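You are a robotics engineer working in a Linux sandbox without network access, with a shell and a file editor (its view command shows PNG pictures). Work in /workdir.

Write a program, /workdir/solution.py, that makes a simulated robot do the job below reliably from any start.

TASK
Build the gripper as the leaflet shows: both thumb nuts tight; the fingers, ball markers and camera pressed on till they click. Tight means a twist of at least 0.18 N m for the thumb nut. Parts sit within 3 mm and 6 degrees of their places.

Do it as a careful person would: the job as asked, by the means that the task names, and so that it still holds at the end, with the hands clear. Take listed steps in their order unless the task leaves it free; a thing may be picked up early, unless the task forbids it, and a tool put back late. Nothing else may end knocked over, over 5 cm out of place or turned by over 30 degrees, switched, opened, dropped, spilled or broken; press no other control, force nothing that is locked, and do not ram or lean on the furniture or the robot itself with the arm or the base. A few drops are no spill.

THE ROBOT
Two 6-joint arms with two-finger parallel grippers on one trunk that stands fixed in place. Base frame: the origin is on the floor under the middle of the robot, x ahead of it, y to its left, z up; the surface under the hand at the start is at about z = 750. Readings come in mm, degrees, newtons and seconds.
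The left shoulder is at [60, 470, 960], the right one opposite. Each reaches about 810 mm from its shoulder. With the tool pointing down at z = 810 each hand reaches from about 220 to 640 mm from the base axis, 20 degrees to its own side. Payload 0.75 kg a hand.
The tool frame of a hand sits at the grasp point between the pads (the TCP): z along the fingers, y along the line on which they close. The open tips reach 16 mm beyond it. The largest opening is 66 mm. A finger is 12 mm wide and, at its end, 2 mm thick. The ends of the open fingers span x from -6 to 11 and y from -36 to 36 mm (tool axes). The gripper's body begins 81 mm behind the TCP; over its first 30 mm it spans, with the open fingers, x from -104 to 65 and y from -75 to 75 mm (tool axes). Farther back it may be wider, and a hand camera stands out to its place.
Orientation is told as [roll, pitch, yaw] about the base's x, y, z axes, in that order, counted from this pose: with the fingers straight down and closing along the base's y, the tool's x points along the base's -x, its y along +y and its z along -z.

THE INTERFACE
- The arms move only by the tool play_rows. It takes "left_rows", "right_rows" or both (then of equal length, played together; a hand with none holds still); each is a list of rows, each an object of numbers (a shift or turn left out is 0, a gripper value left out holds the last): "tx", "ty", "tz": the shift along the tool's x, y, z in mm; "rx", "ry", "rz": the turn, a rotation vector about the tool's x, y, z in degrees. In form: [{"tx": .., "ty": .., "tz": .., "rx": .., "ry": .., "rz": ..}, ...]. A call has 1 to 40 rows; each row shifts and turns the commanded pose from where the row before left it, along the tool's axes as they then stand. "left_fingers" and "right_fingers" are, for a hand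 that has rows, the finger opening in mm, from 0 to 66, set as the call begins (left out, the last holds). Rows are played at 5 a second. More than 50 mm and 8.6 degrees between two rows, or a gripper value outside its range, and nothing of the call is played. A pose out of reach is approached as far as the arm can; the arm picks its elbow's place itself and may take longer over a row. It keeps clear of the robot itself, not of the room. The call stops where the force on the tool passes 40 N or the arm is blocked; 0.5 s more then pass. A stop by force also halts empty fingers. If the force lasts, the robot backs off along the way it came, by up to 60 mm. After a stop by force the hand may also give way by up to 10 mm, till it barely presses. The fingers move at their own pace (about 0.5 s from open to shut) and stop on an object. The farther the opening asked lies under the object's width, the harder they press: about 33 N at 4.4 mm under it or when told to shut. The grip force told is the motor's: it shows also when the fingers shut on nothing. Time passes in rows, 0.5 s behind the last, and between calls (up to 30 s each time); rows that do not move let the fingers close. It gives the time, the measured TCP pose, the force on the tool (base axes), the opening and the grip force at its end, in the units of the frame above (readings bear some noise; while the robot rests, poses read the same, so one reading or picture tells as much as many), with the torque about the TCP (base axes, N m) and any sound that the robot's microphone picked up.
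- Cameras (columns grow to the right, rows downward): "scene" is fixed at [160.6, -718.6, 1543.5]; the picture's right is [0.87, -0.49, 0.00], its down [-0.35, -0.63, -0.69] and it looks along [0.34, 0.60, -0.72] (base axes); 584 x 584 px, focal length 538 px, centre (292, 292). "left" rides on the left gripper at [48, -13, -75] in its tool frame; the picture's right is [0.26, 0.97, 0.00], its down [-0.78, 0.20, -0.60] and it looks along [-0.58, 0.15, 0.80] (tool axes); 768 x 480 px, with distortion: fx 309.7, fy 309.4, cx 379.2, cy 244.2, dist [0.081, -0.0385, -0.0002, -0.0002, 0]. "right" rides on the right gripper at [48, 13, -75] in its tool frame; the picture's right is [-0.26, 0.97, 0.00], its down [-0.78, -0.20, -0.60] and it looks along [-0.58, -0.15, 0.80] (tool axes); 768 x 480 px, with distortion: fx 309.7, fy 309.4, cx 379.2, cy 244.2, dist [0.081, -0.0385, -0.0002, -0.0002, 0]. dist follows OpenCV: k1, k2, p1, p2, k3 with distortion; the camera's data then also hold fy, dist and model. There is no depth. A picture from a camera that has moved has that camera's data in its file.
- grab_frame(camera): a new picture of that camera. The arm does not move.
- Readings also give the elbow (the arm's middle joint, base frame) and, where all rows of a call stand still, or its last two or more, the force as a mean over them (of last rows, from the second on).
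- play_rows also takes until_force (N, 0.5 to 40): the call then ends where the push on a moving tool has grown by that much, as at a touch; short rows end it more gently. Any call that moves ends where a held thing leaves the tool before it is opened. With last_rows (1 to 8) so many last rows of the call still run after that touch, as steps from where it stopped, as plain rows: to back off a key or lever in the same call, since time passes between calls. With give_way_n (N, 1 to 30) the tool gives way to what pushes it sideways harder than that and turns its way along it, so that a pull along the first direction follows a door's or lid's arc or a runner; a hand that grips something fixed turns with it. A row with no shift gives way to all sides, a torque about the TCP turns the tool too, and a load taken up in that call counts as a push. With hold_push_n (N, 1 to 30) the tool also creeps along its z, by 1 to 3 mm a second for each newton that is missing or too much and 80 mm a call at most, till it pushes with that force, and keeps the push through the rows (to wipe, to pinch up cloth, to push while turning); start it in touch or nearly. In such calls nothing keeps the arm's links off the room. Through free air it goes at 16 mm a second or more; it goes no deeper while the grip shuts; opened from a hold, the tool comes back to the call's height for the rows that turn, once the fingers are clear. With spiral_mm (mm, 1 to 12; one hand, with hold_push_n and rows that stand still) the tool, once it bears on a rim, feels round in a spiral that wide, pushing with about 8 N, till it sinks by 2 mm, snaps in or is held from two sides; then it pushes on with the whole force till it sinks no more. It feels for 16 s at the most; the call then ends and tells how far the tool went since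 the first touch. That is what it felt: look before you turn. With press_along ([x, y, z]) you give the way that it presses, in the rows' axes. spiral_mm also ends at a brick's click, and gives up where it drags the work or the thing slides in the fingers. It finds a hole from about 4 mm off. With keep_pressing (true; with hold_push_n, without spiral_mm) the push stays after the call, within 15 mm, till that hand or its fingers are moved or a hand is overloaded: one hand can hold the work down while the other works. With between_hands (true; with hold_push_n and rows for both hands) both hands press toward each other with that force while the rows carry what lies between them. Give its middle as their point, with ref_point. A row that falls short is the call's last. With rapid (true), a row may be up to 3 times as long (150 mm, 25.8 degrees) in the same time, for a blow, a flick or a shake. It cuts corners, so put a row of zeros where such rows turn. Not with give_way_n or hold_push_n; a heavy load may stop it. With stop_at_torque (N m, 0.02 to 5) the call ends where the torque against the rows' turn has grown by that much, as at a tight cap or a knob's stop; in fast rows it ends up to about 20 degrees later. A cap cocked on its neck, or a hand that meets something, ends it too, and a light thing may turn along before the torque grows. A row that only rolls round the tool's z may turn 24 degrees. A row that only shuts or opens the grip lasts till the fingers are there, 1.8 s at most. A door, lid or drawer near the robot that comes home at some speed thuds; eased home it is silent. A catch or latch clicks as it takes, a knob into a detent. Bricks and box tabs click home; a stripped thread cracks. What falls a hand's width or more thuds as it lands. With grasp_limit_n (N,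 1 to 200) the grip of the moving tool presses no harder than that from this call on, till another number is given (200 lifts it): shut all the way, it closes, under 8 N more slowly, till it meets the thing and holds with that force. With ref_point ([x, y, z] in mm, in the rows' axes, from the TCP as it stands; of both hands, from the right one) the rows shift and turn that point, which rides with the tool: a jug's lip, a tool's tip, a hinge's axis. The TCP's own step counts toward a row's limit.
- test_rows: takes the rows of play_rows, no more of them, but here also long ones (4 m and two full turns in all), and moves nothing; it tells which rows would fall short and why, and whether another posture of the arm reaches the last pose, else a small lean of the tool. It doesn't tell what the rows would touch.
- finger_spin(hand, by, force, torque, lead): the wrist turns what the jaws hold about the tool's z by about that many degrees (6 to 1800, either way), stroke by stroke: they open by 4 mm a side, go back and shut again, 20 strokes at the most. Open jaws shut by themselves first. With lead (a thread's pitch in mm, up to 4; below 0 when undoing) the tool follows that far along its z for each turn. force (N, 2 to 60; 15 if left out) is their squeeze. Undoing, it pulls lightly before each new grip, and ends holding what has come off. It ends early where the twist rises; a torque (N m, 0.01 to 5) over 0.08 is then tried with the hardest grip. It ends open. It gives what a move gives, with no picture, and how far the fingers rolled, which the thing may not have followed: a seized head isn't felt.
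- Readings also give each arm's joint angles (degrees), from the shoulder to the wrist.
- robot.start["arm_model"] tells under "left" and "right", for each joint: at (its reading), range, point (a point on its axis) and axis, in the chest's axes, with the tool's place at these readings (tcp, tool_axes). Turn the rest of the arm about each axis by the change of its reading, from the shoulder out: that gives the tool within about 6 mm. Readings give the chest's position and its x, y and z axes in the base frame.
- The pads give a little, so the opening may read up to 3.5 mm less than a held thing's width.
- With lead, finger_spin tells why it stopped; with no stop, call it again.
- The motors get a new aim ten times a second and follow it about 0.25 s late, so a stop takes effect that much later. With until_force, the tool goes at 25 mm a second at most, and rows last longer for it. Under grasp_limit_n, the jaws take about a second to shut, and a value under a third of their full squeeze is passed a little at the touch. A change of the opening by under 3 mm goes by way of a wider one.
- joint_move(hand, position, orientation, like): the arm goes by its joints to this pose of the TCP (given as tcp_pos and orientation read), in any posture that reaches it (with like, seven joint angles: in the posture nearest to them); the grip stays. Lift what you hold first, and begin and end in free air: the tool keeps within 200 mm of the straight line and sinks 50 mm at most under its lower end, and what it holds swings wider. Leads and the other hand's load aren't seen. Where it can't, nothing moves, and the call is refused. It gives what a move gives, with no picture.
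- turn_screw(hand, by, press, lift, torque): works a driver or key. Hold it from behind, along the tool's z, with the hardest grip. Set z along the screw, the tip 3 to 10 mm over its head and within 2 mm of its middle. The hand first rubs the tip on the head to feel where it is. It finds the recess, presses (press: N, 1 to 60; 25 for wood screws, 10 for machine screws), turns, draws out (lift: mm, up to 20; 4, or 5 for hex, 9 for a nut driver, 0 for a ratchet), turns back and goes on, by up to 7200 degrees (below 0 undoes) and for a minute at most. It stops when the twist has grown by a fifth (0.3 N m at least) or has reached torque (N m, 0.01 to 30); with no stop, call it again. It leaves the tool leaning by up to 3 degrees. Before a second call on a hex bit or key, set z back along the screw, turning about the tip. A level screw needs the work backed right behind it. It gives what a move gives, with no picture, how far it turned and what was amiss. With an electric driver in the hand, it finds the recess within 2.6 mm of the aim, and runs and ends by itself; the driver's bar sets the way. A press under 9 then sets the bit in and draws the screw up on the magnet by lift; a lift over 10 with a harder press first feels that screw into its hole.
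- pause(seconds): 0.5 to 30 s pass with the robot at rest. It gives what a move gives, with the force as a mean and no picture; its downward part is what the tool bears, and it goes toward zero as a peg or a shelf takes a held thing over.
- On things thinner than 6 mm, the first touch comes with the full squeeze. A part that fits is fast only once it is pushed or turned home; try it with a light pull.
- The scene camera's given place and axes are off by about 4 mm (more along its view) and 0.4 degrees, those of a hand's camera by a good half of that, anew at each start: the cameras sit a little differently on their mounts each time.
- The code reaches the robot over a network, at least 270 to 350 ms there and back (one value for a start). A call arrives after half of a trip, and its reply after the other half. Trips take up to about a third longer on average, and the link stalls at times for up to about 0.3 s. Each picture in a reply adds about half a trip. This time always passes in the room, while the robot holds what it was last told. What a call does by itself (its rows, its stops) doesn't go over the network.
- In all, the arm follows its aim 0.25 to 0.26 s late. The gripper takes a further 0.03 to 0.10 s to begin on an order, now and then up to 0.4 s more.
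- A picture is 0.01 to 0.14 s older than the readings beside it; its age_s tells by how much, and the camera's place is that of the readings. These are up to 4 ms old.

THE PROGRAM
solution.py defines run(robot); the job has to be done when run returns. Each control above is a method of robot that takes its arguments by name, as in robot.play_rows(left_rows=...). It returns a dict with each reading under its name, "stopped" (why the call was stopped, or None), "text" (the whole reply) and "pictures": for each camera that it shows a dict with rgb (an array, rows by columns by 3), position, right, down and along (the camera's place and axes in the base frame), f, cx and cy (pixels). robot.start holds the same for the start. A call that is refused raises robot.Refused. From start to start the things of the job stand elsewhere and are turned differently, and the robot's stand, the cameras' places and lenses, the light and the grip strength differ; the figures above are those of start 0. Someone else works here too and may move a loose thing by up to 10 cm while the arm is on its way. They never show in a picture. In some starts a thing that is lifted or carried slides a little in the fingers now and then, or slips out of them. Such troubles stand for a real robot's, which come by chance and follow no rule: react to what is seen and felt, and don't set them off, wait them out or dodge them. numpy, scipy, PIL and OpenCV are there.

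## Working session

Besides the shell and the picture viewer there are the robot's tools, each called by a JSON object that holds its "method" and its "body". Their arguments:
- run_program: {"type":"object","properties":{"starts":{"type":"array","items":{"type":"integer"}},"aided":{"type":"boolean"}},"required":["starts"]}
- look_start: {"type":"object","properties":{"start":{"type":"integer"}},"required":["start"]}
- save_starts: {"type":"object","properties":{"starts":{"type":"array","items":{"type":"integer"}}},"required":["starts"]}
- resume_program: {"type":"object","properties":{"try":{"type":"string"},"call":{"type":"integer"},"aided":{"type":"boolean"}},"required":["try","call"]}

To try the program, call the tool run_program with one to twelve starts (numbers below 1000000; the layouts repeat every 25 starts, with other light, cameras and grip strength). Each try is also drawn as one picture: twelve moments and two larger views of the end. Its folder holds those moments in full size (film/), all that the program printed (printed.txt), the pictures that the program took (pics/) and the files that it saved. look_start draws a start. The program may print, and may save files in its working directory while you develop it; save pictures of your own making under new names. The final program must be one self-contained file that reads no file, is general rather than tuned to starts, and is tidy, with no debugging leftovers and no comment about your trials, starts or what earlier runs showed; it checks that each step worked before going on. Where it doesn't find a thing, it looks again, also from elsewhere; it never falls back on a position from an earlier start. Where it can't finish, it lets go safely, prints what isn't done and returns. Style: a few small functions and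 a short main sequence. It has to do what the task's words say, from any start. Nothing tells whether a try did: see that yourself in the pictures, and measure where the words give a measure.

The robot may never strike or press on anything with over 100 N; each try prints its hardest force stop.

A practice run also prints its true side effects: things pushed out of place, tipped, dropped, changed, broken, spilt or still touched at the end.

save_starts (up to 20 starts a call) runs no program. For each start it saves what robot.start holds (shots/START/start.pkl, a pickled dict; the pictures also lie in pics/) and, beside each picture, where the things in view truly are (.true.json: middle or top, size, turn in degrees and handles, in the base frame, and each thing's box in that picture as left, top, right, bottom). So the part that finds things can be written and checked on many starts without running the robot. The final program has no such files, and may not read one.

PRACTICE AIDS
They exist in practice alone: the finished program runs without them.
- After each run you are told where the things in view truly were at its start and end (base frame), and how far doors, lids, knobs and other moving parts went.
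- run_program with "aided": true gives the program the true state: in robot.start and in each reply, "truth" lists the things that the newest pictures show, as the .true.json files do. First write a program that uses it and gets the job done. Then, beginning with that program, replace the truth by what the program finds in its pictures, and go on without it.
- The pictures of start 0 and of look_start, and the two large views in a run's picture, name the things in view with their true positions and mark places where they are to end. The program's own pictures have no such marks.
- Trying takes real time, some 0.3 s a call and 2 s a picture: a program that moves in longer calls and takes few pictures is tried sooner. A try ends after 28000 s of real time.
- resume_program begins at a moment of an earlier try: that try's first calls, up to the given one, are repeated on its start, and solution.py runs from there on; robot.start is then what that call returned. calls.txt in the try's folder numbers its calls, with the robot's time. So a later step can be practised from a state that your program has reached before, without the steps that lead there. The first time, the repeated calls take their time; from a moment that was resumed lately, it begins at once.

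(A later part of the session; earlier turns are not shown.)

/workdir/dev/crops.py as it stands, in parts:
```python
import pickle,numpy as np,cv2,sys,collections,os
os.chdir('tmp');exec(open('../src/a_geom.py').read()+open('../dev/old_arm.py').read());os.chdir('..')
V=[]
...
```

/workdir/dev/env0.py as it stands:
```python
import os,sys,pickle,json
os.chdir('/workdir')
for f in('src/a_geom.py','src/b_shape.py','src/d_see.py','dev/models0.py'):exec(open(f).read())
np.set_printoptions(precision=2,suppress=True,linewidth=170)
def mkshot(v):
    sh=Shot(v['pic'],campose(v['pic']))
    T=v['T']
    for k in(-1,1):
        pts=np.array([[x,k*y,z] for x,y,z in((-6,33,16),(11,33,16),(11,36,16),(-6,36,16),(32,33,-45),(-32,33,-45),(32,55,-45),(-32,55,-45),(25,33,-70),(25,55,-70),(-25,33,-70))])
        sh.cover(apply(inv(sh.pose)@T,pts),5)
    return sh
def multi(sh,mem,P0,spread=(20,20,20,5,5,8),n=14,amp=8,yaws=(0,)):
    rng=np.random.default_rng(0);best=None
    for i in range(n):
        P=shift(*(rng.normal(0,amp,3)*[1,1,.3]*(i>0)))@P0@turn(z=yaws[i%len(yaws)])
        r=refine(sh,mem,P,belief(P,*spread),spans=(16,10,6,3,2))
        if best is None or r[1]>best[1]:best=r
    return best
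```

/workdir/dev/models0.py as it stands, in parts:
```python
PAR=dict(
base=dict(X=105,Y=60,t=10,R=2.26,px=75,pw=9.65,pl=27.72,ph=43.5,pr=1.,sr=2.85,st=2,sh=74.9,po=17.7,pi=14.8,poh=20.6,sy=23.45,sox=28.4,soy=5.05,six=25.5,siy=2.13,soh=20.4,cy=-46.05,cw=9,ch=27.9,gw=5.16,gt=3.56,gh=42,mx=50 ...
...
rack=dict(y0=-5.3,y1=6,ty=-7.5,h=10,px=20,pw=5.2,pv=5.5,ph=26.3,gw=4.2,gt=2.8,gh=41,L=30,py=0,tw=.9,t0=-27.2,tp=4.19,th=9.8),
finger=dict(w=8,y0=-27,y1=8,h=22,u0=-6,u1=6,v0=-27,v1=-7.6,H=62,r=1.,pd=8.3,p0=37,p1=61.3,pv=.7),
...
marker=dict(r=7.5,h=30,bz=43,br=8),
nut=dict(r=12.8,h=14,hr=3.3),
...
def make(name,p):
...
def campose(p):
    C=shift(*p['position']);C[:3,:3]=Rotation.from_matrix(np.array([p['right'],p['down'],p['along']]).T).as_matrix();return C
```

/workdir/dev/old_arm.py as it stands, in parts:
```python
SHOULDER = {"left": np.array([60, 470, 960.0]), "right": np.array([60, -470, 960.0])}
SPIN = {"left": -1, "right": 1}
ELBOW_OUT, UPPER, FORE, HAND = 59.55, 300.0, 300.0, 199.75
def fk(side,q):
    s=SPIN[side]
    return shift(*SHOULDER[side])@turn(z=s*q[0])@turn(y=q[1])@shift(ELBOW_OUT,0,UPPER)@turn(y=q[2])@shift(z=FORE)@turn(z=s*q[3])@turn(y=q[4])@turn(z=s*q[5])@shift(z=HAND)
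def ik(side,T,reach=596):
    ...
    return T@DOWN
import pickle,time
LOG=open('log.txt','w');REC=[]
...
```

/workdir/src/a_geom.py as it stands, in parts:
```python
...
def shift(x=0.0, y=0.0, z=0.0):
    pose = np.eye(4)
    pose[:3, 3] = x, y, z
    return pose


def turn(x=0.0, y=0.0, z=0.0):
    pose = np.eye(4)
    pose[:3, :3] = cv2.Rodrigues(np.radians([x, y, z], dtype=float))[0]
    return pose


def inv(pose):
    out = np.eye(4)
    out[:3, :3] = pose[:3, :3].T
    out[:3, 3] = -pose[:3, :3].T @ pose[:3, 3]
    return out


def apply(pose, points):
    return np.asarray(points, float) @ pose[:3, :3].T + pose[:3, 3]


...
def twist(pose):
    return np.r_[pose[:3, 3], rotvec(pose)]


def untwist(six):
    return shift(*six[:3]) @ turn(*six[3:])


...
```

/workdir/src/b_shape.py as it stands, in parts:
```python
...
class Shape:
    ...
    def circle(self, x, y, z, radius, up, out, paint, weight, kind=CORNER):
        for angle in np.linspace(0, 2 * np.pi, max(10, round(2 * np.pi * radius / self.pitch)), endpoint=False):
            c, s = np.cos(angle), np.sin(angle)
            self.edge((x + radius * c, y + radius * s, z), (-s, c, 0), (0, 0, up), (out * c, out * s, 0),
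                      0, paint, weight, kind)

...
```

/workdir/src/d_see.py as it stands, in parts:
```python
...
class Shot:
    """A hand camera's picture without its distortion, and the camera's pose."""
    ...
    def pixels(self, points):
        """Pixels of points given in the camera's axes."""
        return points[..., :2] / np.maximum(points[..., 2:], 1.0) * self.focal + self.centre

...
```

{"method": "run_program", "body": {"starts": [0,19,24], "aided": true}}

```text
start 0: the program ran to its end; ended at 327 s after 224 calls; force stops 0; side effects: none; picture: runs/009_start0/film.png
truly, at the start (base frame, mm): gripper base middle [430.0, 14.0, 789.0], turned 0.0 degrees; stepper motor middle [390.0, 377.0, 777.0], turned 71.0 degrees; guide deck middle [611.0, 365.0, 773.0], turned -91.0 degrees; brass pinion middle [777.0, -351.0, 762.0], turned 60.0 degrees; slotted cover middle [531.0, 290.0, 769.0], turned -90.0 degrees; toothed rack middle [539.0, -247.0, 770.0], turned 132.0 degrees; toothed rack middle [520.0, -148.0, 770.0], turned 74.0 degrees; thumb nut middle [411.0, -509.0, 761.0], turned 99.0 degrees; thumb nut middle [507.0, -425.0, 761.0], turned 74.0 degrees; gripper finger middle [592.0, -151.0, 781.0], turned -113.0 degrees; gripper finger middle [544.0, -505.0, 785.0], turned 149.0 degrees; ball marker middle [777.0, -412.0, 775.0], turned -70.0 degrees; ball marker middle [688.0, -319.0, 775.0], turned 129.0 degrees; wrist camera middle [582.0, -398.0, 772.0], turned 155.0 degrees; motor tray middle [535.0, 290.0, 758.0], turned -90.0 degrees; gripper leaflet middle [734.0, -66.0, 883.0], turned -93.0 degrees
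truly, at the end (base frame, mm): gripper base middle [430.0, 14.0, 789.0], turned 0.0 degrees; stepper motor middle [390.0, 377.0, 777.0], turned 71.0 degrees; driver board middle [457.0, 250.0, 769.0], turned -90.0 degrees; guide deck middle [611.0, 365.0, 773.0], turned -91.0 degrees; brass pinion middle [777.0, -351.0, 762.0], turned 60.0 degrees; slotted cover middle [531.0, 290.0, 769.0], turned -90.0 degrees; toothed rack middle [539.0, -247.0, 770.0], turned 132.0 degrees; toothed rack middle [520.0, -148.0, 770.0], turned 74.0 degrees; thumb nut middle [411.0, -509.0, 761.0], turned 99.0 degrees; thumb nut middle [507.0, -425.0, 761.0], turned 74.0 degrees; gripper finger middle [592.0, -151.0, 781.0], turned -113.0 degrees; gripper finger middle [544.0, -505.0, 785.0], turned 149.0 degrees; ball marker middle [777.0, -412.0, 775.0], turned -70.0 degrees; ball marker middle [688.0, -319.0, 775.0], turned 129.0 degrees; wrist camera middle [582.0, -398.0, 772.0], turned 155.0 degrees; finger tray middle [502.0, -453.0, 756.0], turned -90.0 degrees
truly, parts that move: table scale tare button slides from 0 (shut) to 2 (open) mm: -0 at the start, -0 to -0 on the way, -0 at the end
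110

start 19: the program ran to its end; ended at 318 s after 220 calls; force stops 0; side effects: none; picture: runs/009_start19/film.png
truly, at the start (base frame, mm): gripper base middle [499.0, 123.0, 789.0], turned -20.0 degrees; stepper motor middle [541.0, 569.0, 777.0], turned -3.0 degrees; driver board middle [491.0, 377.0, 769.0], turned -91.0 degrees; guide deck middle [648.0, 413.0, 774.0], turned -91.0 degrees; brass pinion middle [498.0, -219.0, 766.0], turned -25.0 degrees; slotted cover middle [566.0, 415.0, 769.0], turned -91.0 degrees; toothed rack middle [538.0, -36.0, 770.0], turned -75.0 degrees; toothed rack middle [648.0, -299.0, 774.0], turned -72.0 degrees; thumb nut middle [559.0, -356.0, 761.0], turned 19.0 degrees; thumb nut middle [617.0, -445.0, 757.0], turned -150.0 degrees; gripper finger middle [482.0, -306.0, 785.0], turned 21.0 degrees; gripper finger middle [468.0, -442.0, 781.0], turned -22.0 degrees; ball marker middle [599.0, -339.0, 779.0], turned 13.0 degrees; ball marker middle [500.0, -106.0, 775.0], turned 77.0 degrees; wrist camera middle [522.0, -432.0, 768.0], turned 23.0 degrees; finger tray middle [585.0, -280.0, 756.0], turned -90.0 degrees
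truly, at the end (base frame, mm): gripper base middle [499.0, 123.0, 789.0], turned -20.0 degrees; stepper motor middle [541.0, 569.0, 777.0], turned -3.0 degrees; driver board middle [491.0, 377.0, 769.0], turned -91.0 degrees; guide deck middle [648.0, 413.0, 774.0], turned -91.0 degrees; brass pinion middle [498.0, -219.0, 766.0], turned -25.0 degrees; slotted cover middle [566.0, 415.0, 769.0], turned -91.0 degrees; toothed rack middle [538.0, -36.0, 770.0], turned -75.0 degrees; toothed rack middle [648.0, -299.0, 774.0], turned -72.0 degrees; thumb nut middle [559.0, -356.0, 761.0], turned 19.0 degrees; thumb nut middle [617.0, -445.0, 757.0], turned -150.0 degrees; gripper finger middle [482.0, -306.0, 785.0], turned 21.0 degrees; gripper finger middle [468.0, -442.0, 781.0], turned -22.0 degrees; ball marker middle [599.0, -339.0, 779.0], turned 13.0 degrees; ball marker middle [500.0, -106.0, 775.0], turned 77.0 degrees; wrist camera middle [522.0, -432.0, 768.0], turned 23.0 degrees; table scale tare button middle [494.0, 670.0, 769.0], slid to -0.0 (shut 0.0, open 2.0)
truly, parts that move: table scale tare button slides from 0 (shut) to 2 (open) mm: -0 at the start, -0 to -0 on the way, -0 at the end
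108

start 24: the simulator could not run this start; take another
```

```bash
cd /workdir; ls runs | tail -4; python3 - <<'E'
s=open('dev/models0.py').read()
import re
s=re.sub(r"base=dict\(.*\),\n","base=dict(X=105,Y=60,t=10,R=2.26,px=75,pw=9.65,pl=27.72,ph=43.5,pr=1.,sr=2.85,st=2,sh=74.9,po=17.7,pi=14.8,poh=20.6,sy=23.45,sox=28.4,soy=5.05,six=25.5,siy=2.13,soh=20.4,cy=-46.05,cw=9,ch=27.9,gw=5.16,gt=3.56,gh=42,mx=50,my=47,mr=8.93,mh=13.2,mp=3.5,mt=2.64,mph=24.5),\n",s,1)
s=re.sub(r"deck=dict\(.*\),\n","deck=dict(f=6.2,rx=50.1,ry=24.35,ix=17.3,iy=9.04,ih=17,hx=75,hr=3.73,cr=5.23),\n",s,1)
s=re.sub(r"cover=dict\(.*\),\n","cover=dict(hx=75,hr=3.63,cr=7.7,x0=9,x1=47,y0=10.14,y1=24.56,h=7),\n",s,1)
s=re.sub(r"camera=dict\(.*\),\n","camera=dict(x=16.9,y=11.95,h=29.8,r=1.,lr=7.8,H=36,ir=5.45),\n",s,1)
open('dev/models0.py','w').write(s)
E
cat > dev/cal1.py <<'E'
exec(open('/workdir/dev/env0.py').read())
N={'gripper base':'base','guide deck':'deck','slotted cover':'cover','gripper finger':'finger','wrist camera':'camera'}
S={k:make(v,PAR[v]) for k,v in N.items()};out=[]
st=sys.argv[1]
for v in pickle.load(open(f'runs/009_start{st}/V.pkl','rb')):
    sh=mkshot(v);t=v['truth'];s=S[v['name']]
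    P0=shift(*t['centre'])@turn(z=t['yaw']+180*(N[v['name']]=='finger'))@shift(*-s.middle)
    P,m,H=multi(sh,[(s,np.eye(4))],P0,spread=(30,30,20,5,5,6),n=24,amp=9)
    out.append(dict(name=N[v['name']],side=v['side'],T=v['T'],cmd=v['cmd'],C=sh.pose,P=P,P0=P0,m=m,H=H,read=v['read']))
pickle.dump(out,open(f'tmp/cal{st}.pkl','wb'));print(st,[(o['name'][0],round(o['m'],2)) for o in out])
E
python3 dev/cal1.py 0 & python3 dev/cal1.py 19; wait
```

```text
008_start2
009_start0
009_start19
009_start24
19 [('c', 0.91), ('d', 0.82), ('c', 0.98), ('c', 0.86), ('d', 0.78), ('d', 0.8), ('d', 0.8), ('d', 0.81), ('c', 0.95), ('d', 0.71), ('d', 0.77), ('c', 0.95), ('c', 0.94), ('c', 0.94), ('c', 0.8), ('b', 0.78), ('b', 0.76), ('b', 0.75), ('b', 0.78), ('b', 0.79), ('b', 0.78), ('b', 0.75), ('b', 0.83), ('b', 0.8), ('b', 0.74), ('b', 0.82), ('b', 0.83), ('b', 0.82), ('b', 0.78), ('b', 0.74), ('b', 0.8), ('b', 0.84), ('b', 0.79), ('b', 0.8), ('b', 0.78), ('b', 0.77), ('b', 0.76), ('b', 0.77), ('b', 0.76), ('b', 0.77), ('b', 0.77), ('b', 0.8), ('b', 0.82), ('b', 0.84), ('b', 0.77), ('d', 0.78), ('d', 0.76), ('b', 0.79), ('b', 0.76), ('c', 0.98), ('d', 0.79), ('d', 0.74), ('c', 0.98), ('c', 0.81), ('f', 0.68), ('f', 0.7), ('c', 0.82), ('c', 0.8), ('c', 0.79), ('c', 0.87), ('f', 0.78), ('f', 0.66), ('c', 0.83), ('c', 0.83), ('c', 0.79), ('c', 0.91), ('f', 0.7), ('f', 0.8), ('c', 0.81), ('f', 0.72), ('f', 0.75), ('f', 0.76), ('f', 0.76), ('f', 0.72), ('c', 0.65), ('b', 0.74), ('b', 0.78), ('b', 0.76), ('b', 0.74), ('b', 0.76), ('b', 0.77), ('b', 0.8), ('b', 0.76), ('b', 0.73), ('b', 0.77), ('b', 0.72), ('b', 0.76), ('b', 0.76), ('b', 0.72), ('b', 0.81), ('b', 0.8), ('b', 0.79), ('b', 0.72), ('b', 0.74), ('b', 0.72), ('b', 0.77), ('b', 0.77), ('b', 0.8), ('b', 0.79), ('b', 0.75), ('b', 0.78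), ('b', 0.79), ('b', 0.78), ('b', 0.78), ('b', 0.82), ('b', 0.79), ('b', 0.76), ('b', 0.79)]
0 [('d', 0.83), ('d', 0.76), ('d', 0.74), ('d', 0.78), ('c', 0.96), ('c', 0.96), ('d', 0.77), ('d', 0.74), ('d', 0.76), ('d', 0.79), ('c', 0.8), ('c', 0.86), ('c', 0.84), ('d', 0.79), ('d', 0.8), ('d', 0.76), ('c', 0.98), ('c', 0.98), ('b', 0.8), ('b', 0.78), ('b', 0.86), ('b', 0.83), ('b', 0.83), ('b', 0.85), ('b', 0.8), ('b', 0.8), ('b', 0.79), ('b', 0.79), ('b', 0.84), ('b', 0.88), ('b', 0.83), ('b', 0.78), ('b', 0.79), ('b', 0.76), ('b', 0.79), ('b', 0.81), ('b', 0.79), ('b', 0.78), ('b', 0.81), ('b', 0.85), ('b', 0.81), ('b', 0.8), ('b', 0.8), ('b', 0.79), ('b', 0.78), ('b', 0.8), ('b', 0.81), ('c', 0.98), ('c', 0.9), ('c', 0.98), ('c', 0.98), ('b', 0.87), ('b', 0.82), ('b', 0.83), ('b', 0.82), ('c', 0.84), ('c', 0.76), ('c', 0.81), ('c', 0.87), ('c', 0.82), ('c', 0.77), ('c', 0.84), ('c', 0.91), ('c', 0.82), ('f', 0.79), ('f', 0.76), ('f', 0.76), ('b', 0.8), ('b', 0.83), ('b', 0.77), ('b', 0.82), ('b', 0.88), ('b', 0.85), ('b', 0.81), ('b', 0.81), ('b', 0.81), ('b', 0.8), ('b', 0.82), ('b', 0.88), ('b', 0.83), ('b', 0.83), ('b', 0.85), ('b', 0.89), ('b', 0.89), ('b', 0.87), ('b', 0.84), ('b', 0.78), ('b', 0.82), ('f', 0.76), ('f', 0.78), ('f', 0.71), ('f', 0.82), ('f', 0.73), ('f', 0.76), ('b', 0.89), ('b', 0.89), ('b', 0.86), ('f', 0.85), ('b', 0.85), ('b', 0.85), ('f', 0.81), ('b', 0.81), ('b', 0.78), ('b', 0.77), ('b', 0.79), ('b', 0.8), ('b', 0.78), ('b', 0.81), ('c', 0.8), ('c', 0.85)]<stdin>:3: DeprecationWarning: 'count' is passed as positional argument
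<stdin>:4: DeprecationWarning: 'count' is passed as positional argument
<stdin>:5: DeprecationWarning: 'count' is passed as positional argument
<stdin>:6: DeprecationWarning: 'count' is passed as positional argument
```

```bash
cd /workdir; cat > dev/cal2.py <<'E'
exec(open('/workdir/dev/env0.py').read())
exec(open('dev/old_arm.py').read().split('import pickle')[0])
from scipy.optimize import least_squares
def frames(side,q):
    s=SPIN[side];F=[shift(*SHOULDER[side])@turn(z=s*q[0])];F.append(F[-1]@turn(y=q[1]));F.append(F[-1]@shift(ELBOW_OUT,0,UPPER)@turn(y=q[2]))
    F.append(F[-1]@shift(z=FORE)@turn(z=s*q[3]));F.append(F[-1]@turn(y=q[4]));F.append(F[-1]@turn(z=s*q[5]));return F
def torque(side,q):
    F=frames(side,q);M=[(1,(20,0,200),.8),(2,(0,0,110),.35),(3,(0,0,-40),.4),(4,(0,0,40),.1),(5,(-8,0,90),.6)];out=np.zeros(6)
    for j in range(6):
        ax=F[j][:3,1] if j in(1,2,4) else F[j][:3,2]*SPIN[side]
        for k,c,m in M:
            if k>=j:out[j]+=np.cross(apply(F[k],c)-F[j][:3,3],[0,0,-9.81*m])@ax/1000
    return out
for st in(0,19):
  for side in('left','right'):
    D=[d for d in pickle.load(open(f'tmp/cal{st}.pkl','rb')) if d['side']==side];names=sorted({d['name'] for d in D})
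    for d in D:
        d['q']=ik(side,d['T'],606);d['X']=inv(d['T'])@d['C'];d['M']=inv(d['C'])@d['P'];d['tau']=torque(side,d['q']);d['lag']=ik(side,d['cmd'],606)-d['q']
        cov=np.linalg.inv(d['H'])+np.diag([.3,.3,.3,.1,.1,.1])**2;d['W']=np.linalg.cholesky(np.linalg.inv(cov)).T
    for use in('q x','q x s','q x s b','q x s b l','q x s b g','q x s b t','q x s b g t l'):
        def res(p,raw=False):
            dq,dx,sag,b,lag,g,t=[p[6*i:6*i+6]*(k in use) for i,k in enumerate('qxsblgt')];R=[]
            for d in D:
                q=d['q']+dq+sag*d['tau']+lag*np.tanh(d['lag']/.1)+g*np.tanh(d['tau']/.05)
                T=shift(*SHOULDER[side])@untwist(b)@shift(*-SHOULDER[side])@fk(side,q)@untwist(t)
                o=p[42+6*names.index(d['name']):][:6]
                e=twist(inv(T@d['X']@untwist(dx)@d['M'])@d['P0']@untwist(o));R.append(e if raw else d['W']@e)
            if raw:return np.array(R)
            return np.r_[np.concatenate(R),p[:6]/3,p[6:12]/[2,2,2,.4,.4,.4],p[12:18]/1,p[18:24]/[10,10,10,2,2,2],p[24:36]/.5,p[36:42]/[5,5,5,3,3,3],p[42:]/np.tile([.4,.4,.4,.15,.15,.3],len(names))]
        r=least_squares(res,np.zeros(42+6*len(names)),loss='soft_l1',max_nfev=12);e=res(r.x,True)[[d['name']=='base' for d in D]]
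        print(st,side,use.ljust(14),round(r.cost),'rms',e.std(0),*[k+str(r.x[6*i:6*i+6]) for i,k in enumerate('qxsblgt') if k in use and use in('q x','q x s b g t l')])
E
time python3 dev/cal2.py
```

```text
0 left q x            119 rms [0.43 0.27 0.62 0.26 0.37 0.1 ] q[-0.79 -0.12  0.16  2.19 -0.31  2.13] x[ 0.31  0.6  -3.23 -0.42  0.15  0.02]
0 left q x s          483 rms [0.81 0.41 1.11 0.36 0.41 0.15]
0 left q x s b        311 rms [0.55 0.35 0.95 0.33 0.42 0.14]
0 left q x s b l      261 rms [0.53 0.3  0.85 0.33 0.45 0.15]
0 left q x s b g      284 rms [0.48 0.33 0.82 0.33 0.44 0.12]
0 left q x s b t      333 rms [0.65 0.44 1.15 0.27 0.4  0.13]
0 left q x s b g t l  432 rms [0.62 0.38 0.96 0.31 0.4  0.11] q[-0.32 -0.18 -0.02  2.08 -0.33  0.77] x[ 0.01 -0.01 -0.13 -0.12  0.48 -0.61] s[-0.   -0.05  0.2   0.06  0.   -0.  ] b[-0.06  0.1   0.03  0.18  0.09  0.32] l[ 0.01  0.21  0.01 -0.   -0.02  0.01] g[-0.   -0.18 -0.02  0.16  0.06 -0.  ] t[ 0.09 -0.01 -0.09 -0.05 -0.15 -0.77]
0 right q x            106 rms [0.3  0.34 0.4  0.19 0.25 0.06] q[ 0.02 -0.06 -0.02 -0.6   0.96 -0.64] x[-1.56 -1.15 -1.18  0.17 -0.22  0.31]
0 right q x s          101 rms [0.27 0.35 0.34 0.22 0.25 0.06]
0 right q x s b        129 rms [0.24 0.4  0.32 0.36 0.27 0.08]
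0 right q x s b l      64 rms [0.2  0.22 0.33 0.19 0.25 0.06]
0 right q x s b g      140 rms [0.3  0.4  0.32 0.34 0.27 0.08]
0 right q x s b t      86 rms [0.21 0.22 0.34 0.17 0.28 0.06]
0 right q x s b g t l  71 rms [0.23 0.19 0.36 0.16 0.29 0.06] q[ 0.2   0.07  0.28 -0.62  0.98 -0.09] x[-0.71 -0.3  -0.85  0.05 -0.03 -0.01] s[ 0.   -0.   -0.02 -0.17 -0.15 -0.04] b[ 4.29 -0.19  0.19 -0.14 -0.17  0.14] l[ 0.    0.01 -0.01  0.   -0.    0.01] g[ 0.   -0.01  0.01  0.02  0.03 -0.15] t[ 1.5  -0.92 -0.96 -0.16  0.03 -0.09]
19 left q x            100 rms [0.37 0.28 0.43 0.35 0.32 0.1 ] q[ 0.67  0.16 -0.09 -2.06  0.65  0.86] x[-0.14  0.12  0.95 -0.05 -0.07 -0.06]
19 left q x s          98 rms [0.4  0.31 0.45 0.36 0.31 0.1 ]
19 left q x s b        117 rms [0.48 0.38 0.39 0.36 0.32 0.1 ]
19 left q x s b l      79 rms [0.3  0.24 0.43 0.32 0.32 0.1 ]
19 left q x s b g      80 rms [0.3  0.25 0.44 0.32 0.32 0.1 ]
19 left q x s b t      80 rms [0.3  0.25 0.44 0.32 0.32 0.1 ]
19 left q x s b g t l  79 rms [0.3  0.24 0.43 0.31 0.32 0.1 ] q[ 0.41 -0.54  0.21 -2.05  0.65  0.43] x[ 0.05  0.03  0.2  -0.05  0.   -0.01] s[ 0.    0.01 -0.01  0.27  0.25  0.01] b[ 2.63 -1.82  0.02  0.24  0.39 -0.18] l[-0.   -0.03  0.    0.01 -0.   -0.  ] g[ 0.   -0.01  0.01 -0.01 -0.02  0.09] t[-0.63 -0.18  0.91  0.08 -0.03 -0.43]
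19 right q x            178 rms [0.34 0.94 0.52 0.14 0.13 0.07] q[-0.5  -0.57  1.08  2.26 -2.53  0.59] x[-0.72  3.78 -2.18 -0.02 -0.35  0.38]
19 right q x s          164 rms [0.36 0.99 0.52 0.13 0.17 0.08]
19 right q x s b        209 rms [0.57 0.89 0.58 0.12 0.23 0.08]
19 right q x s b l      141 rms [0.36 0.75 0.55 0.11 0.18 0.07]
19 right q x s b g      243 rms [0.42 0.71 1.09 0.12 0.25 0.08]
19 right q x s b t      97 rms [0.26 0.6  0.54 0.13 0.14 0.07]
19 right q x s b g t l  360 rms [0.76 1.17 0.54 0.13 0.23 0.09] q[-0.16 -0.83  0.06  2.32 -2.05  0.32] x[-0.22  0.52 -0.29 -0.42 -0.41  0.29] s[ 0.   -0.01  0.5   0.31 -0.37 -0.01] b[-0.54 -0.58  0.14 -0.48  0.25 -0.16] l[ 0.02  0.02  0.03 -0.16 -0.05  0.01] g[ 0.   -0.8   0.05  0.01 -0.57 -0.08] t[-0.17 -0.28 -0.55 -0.21  0.3   0.32]
real	2m58.317s
user	3m26.993s
sys	0m0.111s
```

```bash
cd /workdir; cat > dev/kp.py <<'E'
exec(open('/workdir/dev/cal2.py').read().split('for st in(0,19)')[0])
def jac(side,q):
    F=frames(side,q);p=fk(side,q)[:3,3];J=np.zeros((6,6))
    for j in range(6):
        ax=F[j][:3,1] if j in(1,2,4) else F[j][:3,2]*SPIN[side];J[:,j]=np.r_[np.cross(ax,p-F[j][:3,3])/1000,ax]
    return J
for st in(0,19):
  for side in('left','right'):
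    D=[d for d in pickle.load(open(f'tmp/cal{st}.pkl','rb')) if d['side']==side]
    Q=np.array([ik(side,d['T'],606) for d in D]);Qc=np.array([ik(side,d['cmd'],606) for d in D]);L=Qc-Q
    G=np.array([torque(side,q) for q in Q]);S=np.sign(np.diff(Qc,axis=0,prepend=Qc[:1]));big=np.abs(np.diff(Qc,axis=0,prepend=Qc[:1]))>3
    Tq=np.array([jac(side,q).T@np.r_[d['read'][side+'_force'],d['read'][side+'_ft_torque']] for q,d in zip(Q,D)])
    print(st,side)
    for j in range(6):
        A=np.c_[np.radians(L[:,j]),G[:,j],np.ones(len(D))];c=np.linalg.lstsq(A,-Tq[:,j],rcond=None)[0]
        B=np.c_[S[:,j],S[:,j]*np.abs(G[:,j]),G[:,j],np.ones(len(D))][big[:,j]];e=np.linalg.lstsq(B,L[big[:,j],j],rcond=None)[0]
        print('  J',j+1,'kp,g,c',c,'res',(A@c+Tq[:,j]).std().round(2),'| lag: sign,sign|g|,g,1',e,'res',(B@e-L[big[:,j],j]).std().round(2),'g',G[:,j].min().round(1),G[:,j].max().round(1))
E
python3 dev/kp.py
```

```text
0 left
  J 1 kp,g,c [28.89  0.   -0.04] res 0.54 | lag: sign,sign|g|,g,1 [ 0.2   0.    0.   -0.03] res 0.14 g 0.0 0.0
  J 2 kp,g,c [ 0.52 -0.17  0.57] res 1.13 | lag: sign,sign|g|,g,1 [-0.03  0.12 -0.13 -0.27] res 0.14 g 5.1 8.6
  J 3 kp,g,c [246.7    0.93  -1.21] res 1.25 | lag: sign,sign|g|,g,1 [-0.3   0.27  0.07 -0.71] res 0.26 g 2.8 3.5
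  J 4 kp,g,c [-4.06 -0.04  0.04] res 0.21 | lag: sign,sign|g|,g,1 [ 0.17  0.52 -0.96  0.18] res 0.26 g -0.3 0.3
  J 5 kp,g,c [-190.31   -2.41   -0.01] res 1.71 | lag: sign,sign|g|,g,1 [ 0.18 -0.01 -0.79  0.02] res 0.23 g -0.1 0.3
  J 6 kp,g,c [10.71  1.21  0.02] res 0.08 | lag: sign,sign|g|,g,1 [ 0.55 -5.4  -0.7  -0.11] res 0.26 g -0.0 0.0
0 right
  J 1 kp,g,c [49.64  0.    0.09] res 0.56 | lag: sign,sign|g|,g,1 [ 0.19  0.    0.   -0.06] res 0.18 g 0.0 0.0
  J 2 kp,g,c [25.24 -0.08  0.7 ] res 1.01 | lag: sign,sign|g|,g,1 [ 0.66  0.   -0.11 -0.36] res 0.16 g 5.5 8.8
  J 3 kp,g,c [201.27   2.02  -4.15] res 1.57 | lag: sign,sign|g|,g,1 [ 0.24  0.06 -0.41  0.7 ] res 0.3 g 2.8 3.6
  J 4 kp,g,c [-4.2  -0.46  0.04] res 0.17 | lag: sign,sign|g|,g,1 [ 0.11  0.95 -1.21  0.07] res 0.27 g -0.3 0.2
  J 5 kp,g,c [-37.9    1.7   -0.17] res 1.71 | lag: sign,sign|g|,g,1 [ 0.24 -0.37 -0.07  0.01] res 0.21 g 0.0 0.3
  J 6 kp,g,c [ 8.87 -1.17  0.02] res 0.07 | lag: sign,sign|g|,g,1 [ 0.35  3.85  1.23 -0.03] res 0.32 g -0.0 0.0
19 left
  J 1 kp,g,c [57.74  0.   -0.18] res 0.45 | lag: sign,sign|g|,g,1 [ 0.17  0.    0.   -0.06] res 0.12 g 0.0 0.0
  J 2 kp,g,c [ 0.89 -0.19  0.74] res 0.88 | lag: sign,sign|g|,g,1 [ 0.15  0.08 -0.02 -0.81] res 0.13 g 5.1 8.4
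  J 3 kp,g,c [234.94   1.94  -3.42] res 1.36 | lag: sign,sign|g|,g,1 [-0.24  0.25 -0.56  1.06] res 0.25 g 2.8 3.5
  J 4 kp,g,c [-2.48 -0.61  0.04] res 0.18 | lag: sign,sign|g|,g,1 [ 0.13  0.45 -0.79 -0.04] res 0.41 g -0.3 0.2
  J 5 kp,g,c [-94.55   2.81  -0.22] res 1.66 | lag: sign,sign|g|,g,1 [0.18 1.02 0.64 0.06] res 0.22 g -0.1 0.3
  J 6 kp,g,c [ 7.21 -0.76 -0.02] res 0.08 | lag: sign,sign|g|,g,1 [0.47 6.73 3.91 0.09] res 0.35 g -0.0 0.0
19 right
  J 1 kp,g,c [52.52  0.   -0.13] res 0.71 | lag: sign,sign|g|,g,1 [0.13 0.   0.   0.04] res 0.15 g 0.0 0.0
  J 2 kp,g,c [ 4.63 -0.13  0.67] res 1.07 | lag: sign,sign|g|,g,1 [ 0.49  0.03  0.12 -1.62] res 0.77 g 4.7 9.1
  J 3 kp,g,c [207.74   3.82  -9.82] res 1.88 | lag: sign,sign|g|,g,1 [ 0.74 -0.08 -1.13  2.89] res 0.42 g 2.8 3.8
  J 4 kp,g,c [-1.12 -0.25  0.01] res 0.2 | lag: sign,sign|g|,g,1 [ 0.33  0.07  0.92 -0.1 ] res 0.35 g -0.3 0.3
  J 5 kp,g,c [-8.66 -2.05  0.31] res 2.12 | lag: sign,sign|g|,g,1 [ 0.22  0.06  0.66 -0.02] res 0.33 g -0.1 0.4
  J 6 kp,g,c [ 8.5   0.75 -0.  ] res 0.07 | lag: sign,sign|g|,g,1 [ 0.41  4.31 -3.56  0.  ] res 0.28 g -0.0 0.0
```

```bash
cd /workdir; cat > dev/h1.py <<'E'
exec(open('/workdir/dev/env0.py').read())
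V=pickle.load(open('runs/009_start0/V.pkl','rb'));L=[]
for side,dx in(('left',[0.31,0.6,-3.23,-0.42,0.15,0.02]),('right',[-1.56,-1.15,-1.18,0.17,-0.22,0.31])):
    W=[v for v in V if v['side']==side]
    sh=[Shot(v['pic'],campose(v['pic'])) for v in W[::2]]
    im=np.percentile(np.array([s.rgb for s in sh]),70,axis=0);im=(255*(im/255)**.5).astype('uint8')[...,::-1].copy()
    im=cv2.resize(im,None,fx=1.5,fy=1.5,interpolation=cv2.INTER_CUBIC)
    X=inv(W[0]['T'])@sh[0].pose@untwist(np.array(dx))
    for k in(-1,1):
      for z in(16,0,-15,-30,-45):
        for x in range(-30,31,10):
            u=sh[0].pixels(apply(inv(X),[[x,k*33,z]]))[0]*1.5+.25
            if x!=0:cv2.circle(im,tuple(u.round().astype(int)),2,(0,255,0) if x>0 else(255,100,0),-1)
            else:cv2.circle(im,tuple(u.round().astype(int)),3,(0,0,255),-1)
    L.append(im)
cv2.imwrite('tmp/o.png',np.vstack(L))
E
python3 dev/h1.py
```

```text
(no output)
```

View /workdir/tmp/o.png

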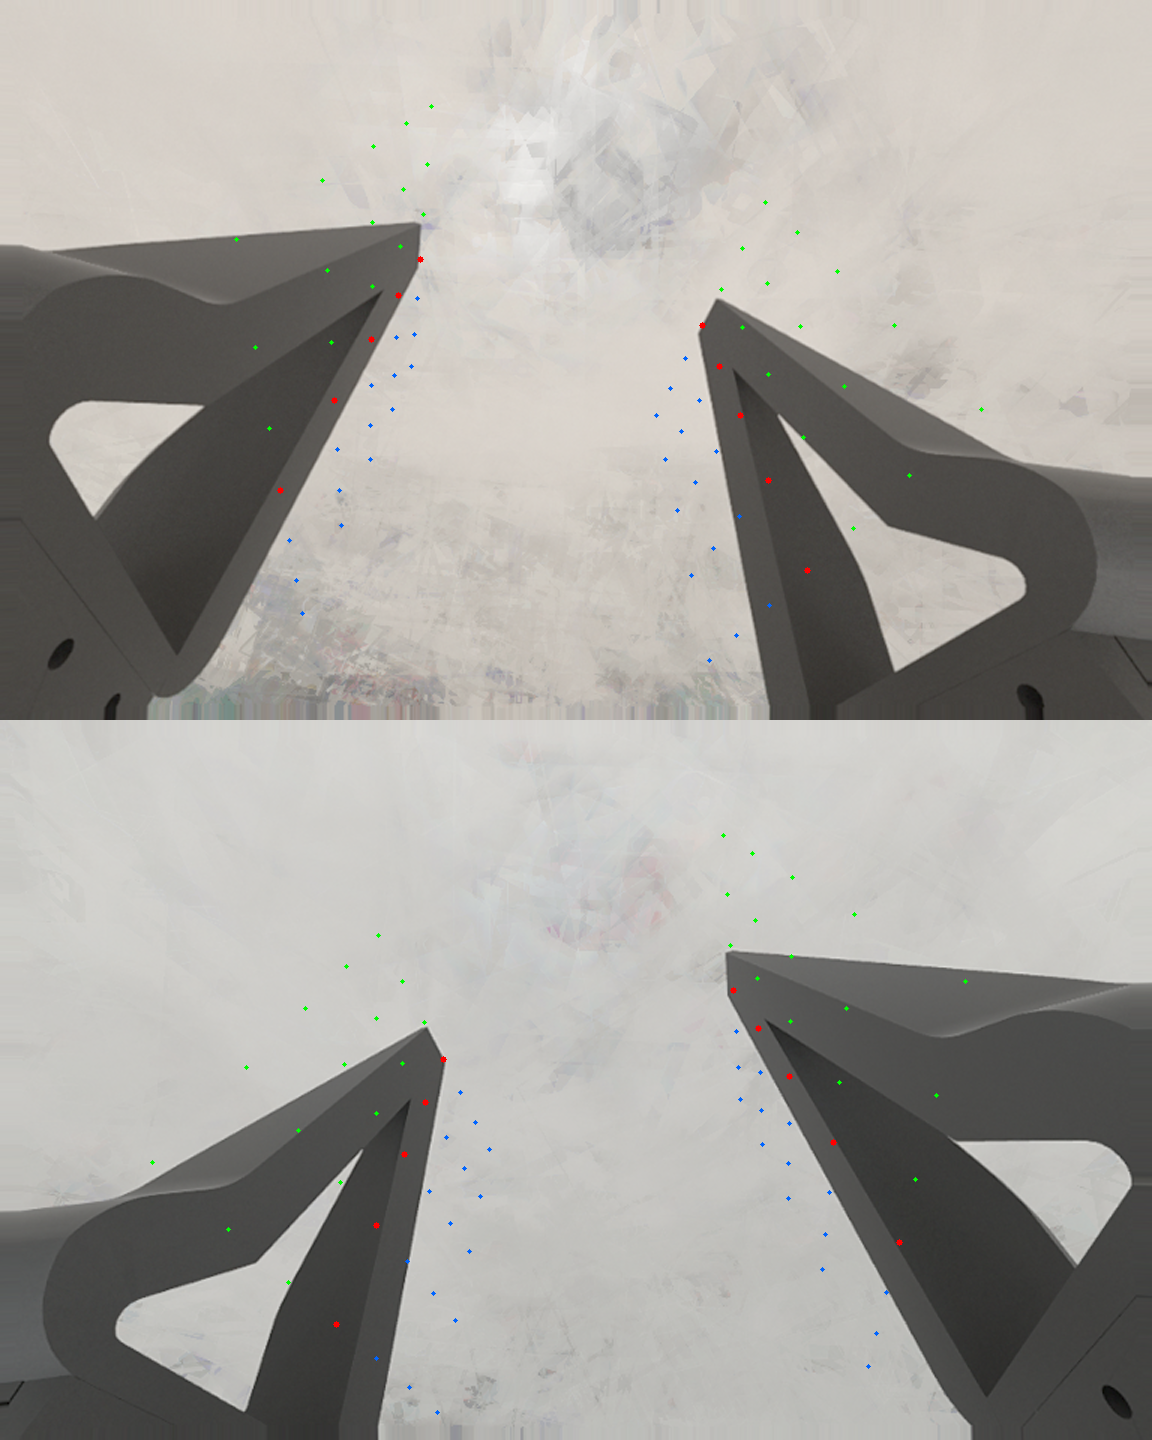

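```bash
cd /workdir; cat > dev/h2.py <<'E'
exec(open('/workdir/dev/env0.py').read())
V=pickle.load(open('runs/009_start0/V.pkl','rb'))
P={'left':[[(420,223),(418,265),(200,670),(165,697),(230,303),(130,275),(40,310),(383,290),(205,406),(178,655)],[(718,299),(699,333),(770,715),(915,450),(1010,460),(1097,570),(733,368),(888,525)]],
'right':[[(427,1027),(445,1060),(380,1435),(240,1180),(130,1197),(43,1310)],[(727,952),(729,993),(945,1395),(935,1037),(1040,1012)]]}
for side,dx in(('left',[0.31,0.6,-3.23,-0.42,0.15,0.02]),('right',[-1.56,-1.15,-1.18,0.17,-0.22,0.31])):
    v=[v for v in V if v['side']==side][0];sh=Shot(v['pic'],campose(v['pic']));X=inv(v['T'])@sh.pose@untwist(np.array(dx));print(side,X[:3,3],v['read'][side+'_finger_gap'],np.round(X[:3,:3],4).tolist())
    for f in P[side]:
        o=[]
        for u in f:
            u=(np.array(u)-[0,720*(side=='right')]-.25)/1.5;r=X[:3,:3]@np.r_[(u-sh.centre)/sh.focal,1];y=33*np.sign(r[1]);o.append((X[:3,3]+r*(y-X[1,3])/r[1]).round(1).tolist())
        print(o)
E
python3 dev/h2.py
```

```text
left [ 48.99 -12.84 -77.78] 66.0 [[0.2568, -0.7691, -0.5853], [0.9665, 0.2034, 0.1567], [-0.0015, -0.6059, 0.7955]]
[[8.9, -33.0, 13.9], [-1.0, -33.0, 14.9], [-5.5, -33.0, -60.9], [-1.7, -33.0, -64.1], [25.6, -33.0, -47.0], [31.9, -33.0, -54.6], [32.7, -33.0, -59.6], [6.1, -33.0, -9.3], [19.5, -33.0, -52.0], [0.4, -33.0, -61.8]]
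[[8.0, 33.0, 14.9], [-1.9, 33.0, 15.5], [-17.3, 33.0, -56.4], [22.3, 33.0, -43.4], [28.6, 33.0, -50.1], [27.5, 33.0, -59.8], [3.3, 33.0, -4.8], [14.4, 33.0, -47.5]]
right [ 49.3   10.87 -74.2 ] 66.0 [[-0.2615, -0.7753, -0.5748], [0.9652, -0.2091, -0.1572], [0.0017, -0.5959, 0.803]]
[[8.5, -33.0, 16.4], [-0.8, -33.0, 16.9], [-15.9, -33.0, -52.2], [22.2, -33.0, -40.3], [29.2, -33.0, -48.3], [28.1, -33.0, -57.5]]
[[7.4, 33.0, 19.1], [-2.5, 33.0, 19.9], [-10.1, 33.0, -55.6], [24.6, 33.0, -43.5], [30.8, 33.0, -50.9]]
```

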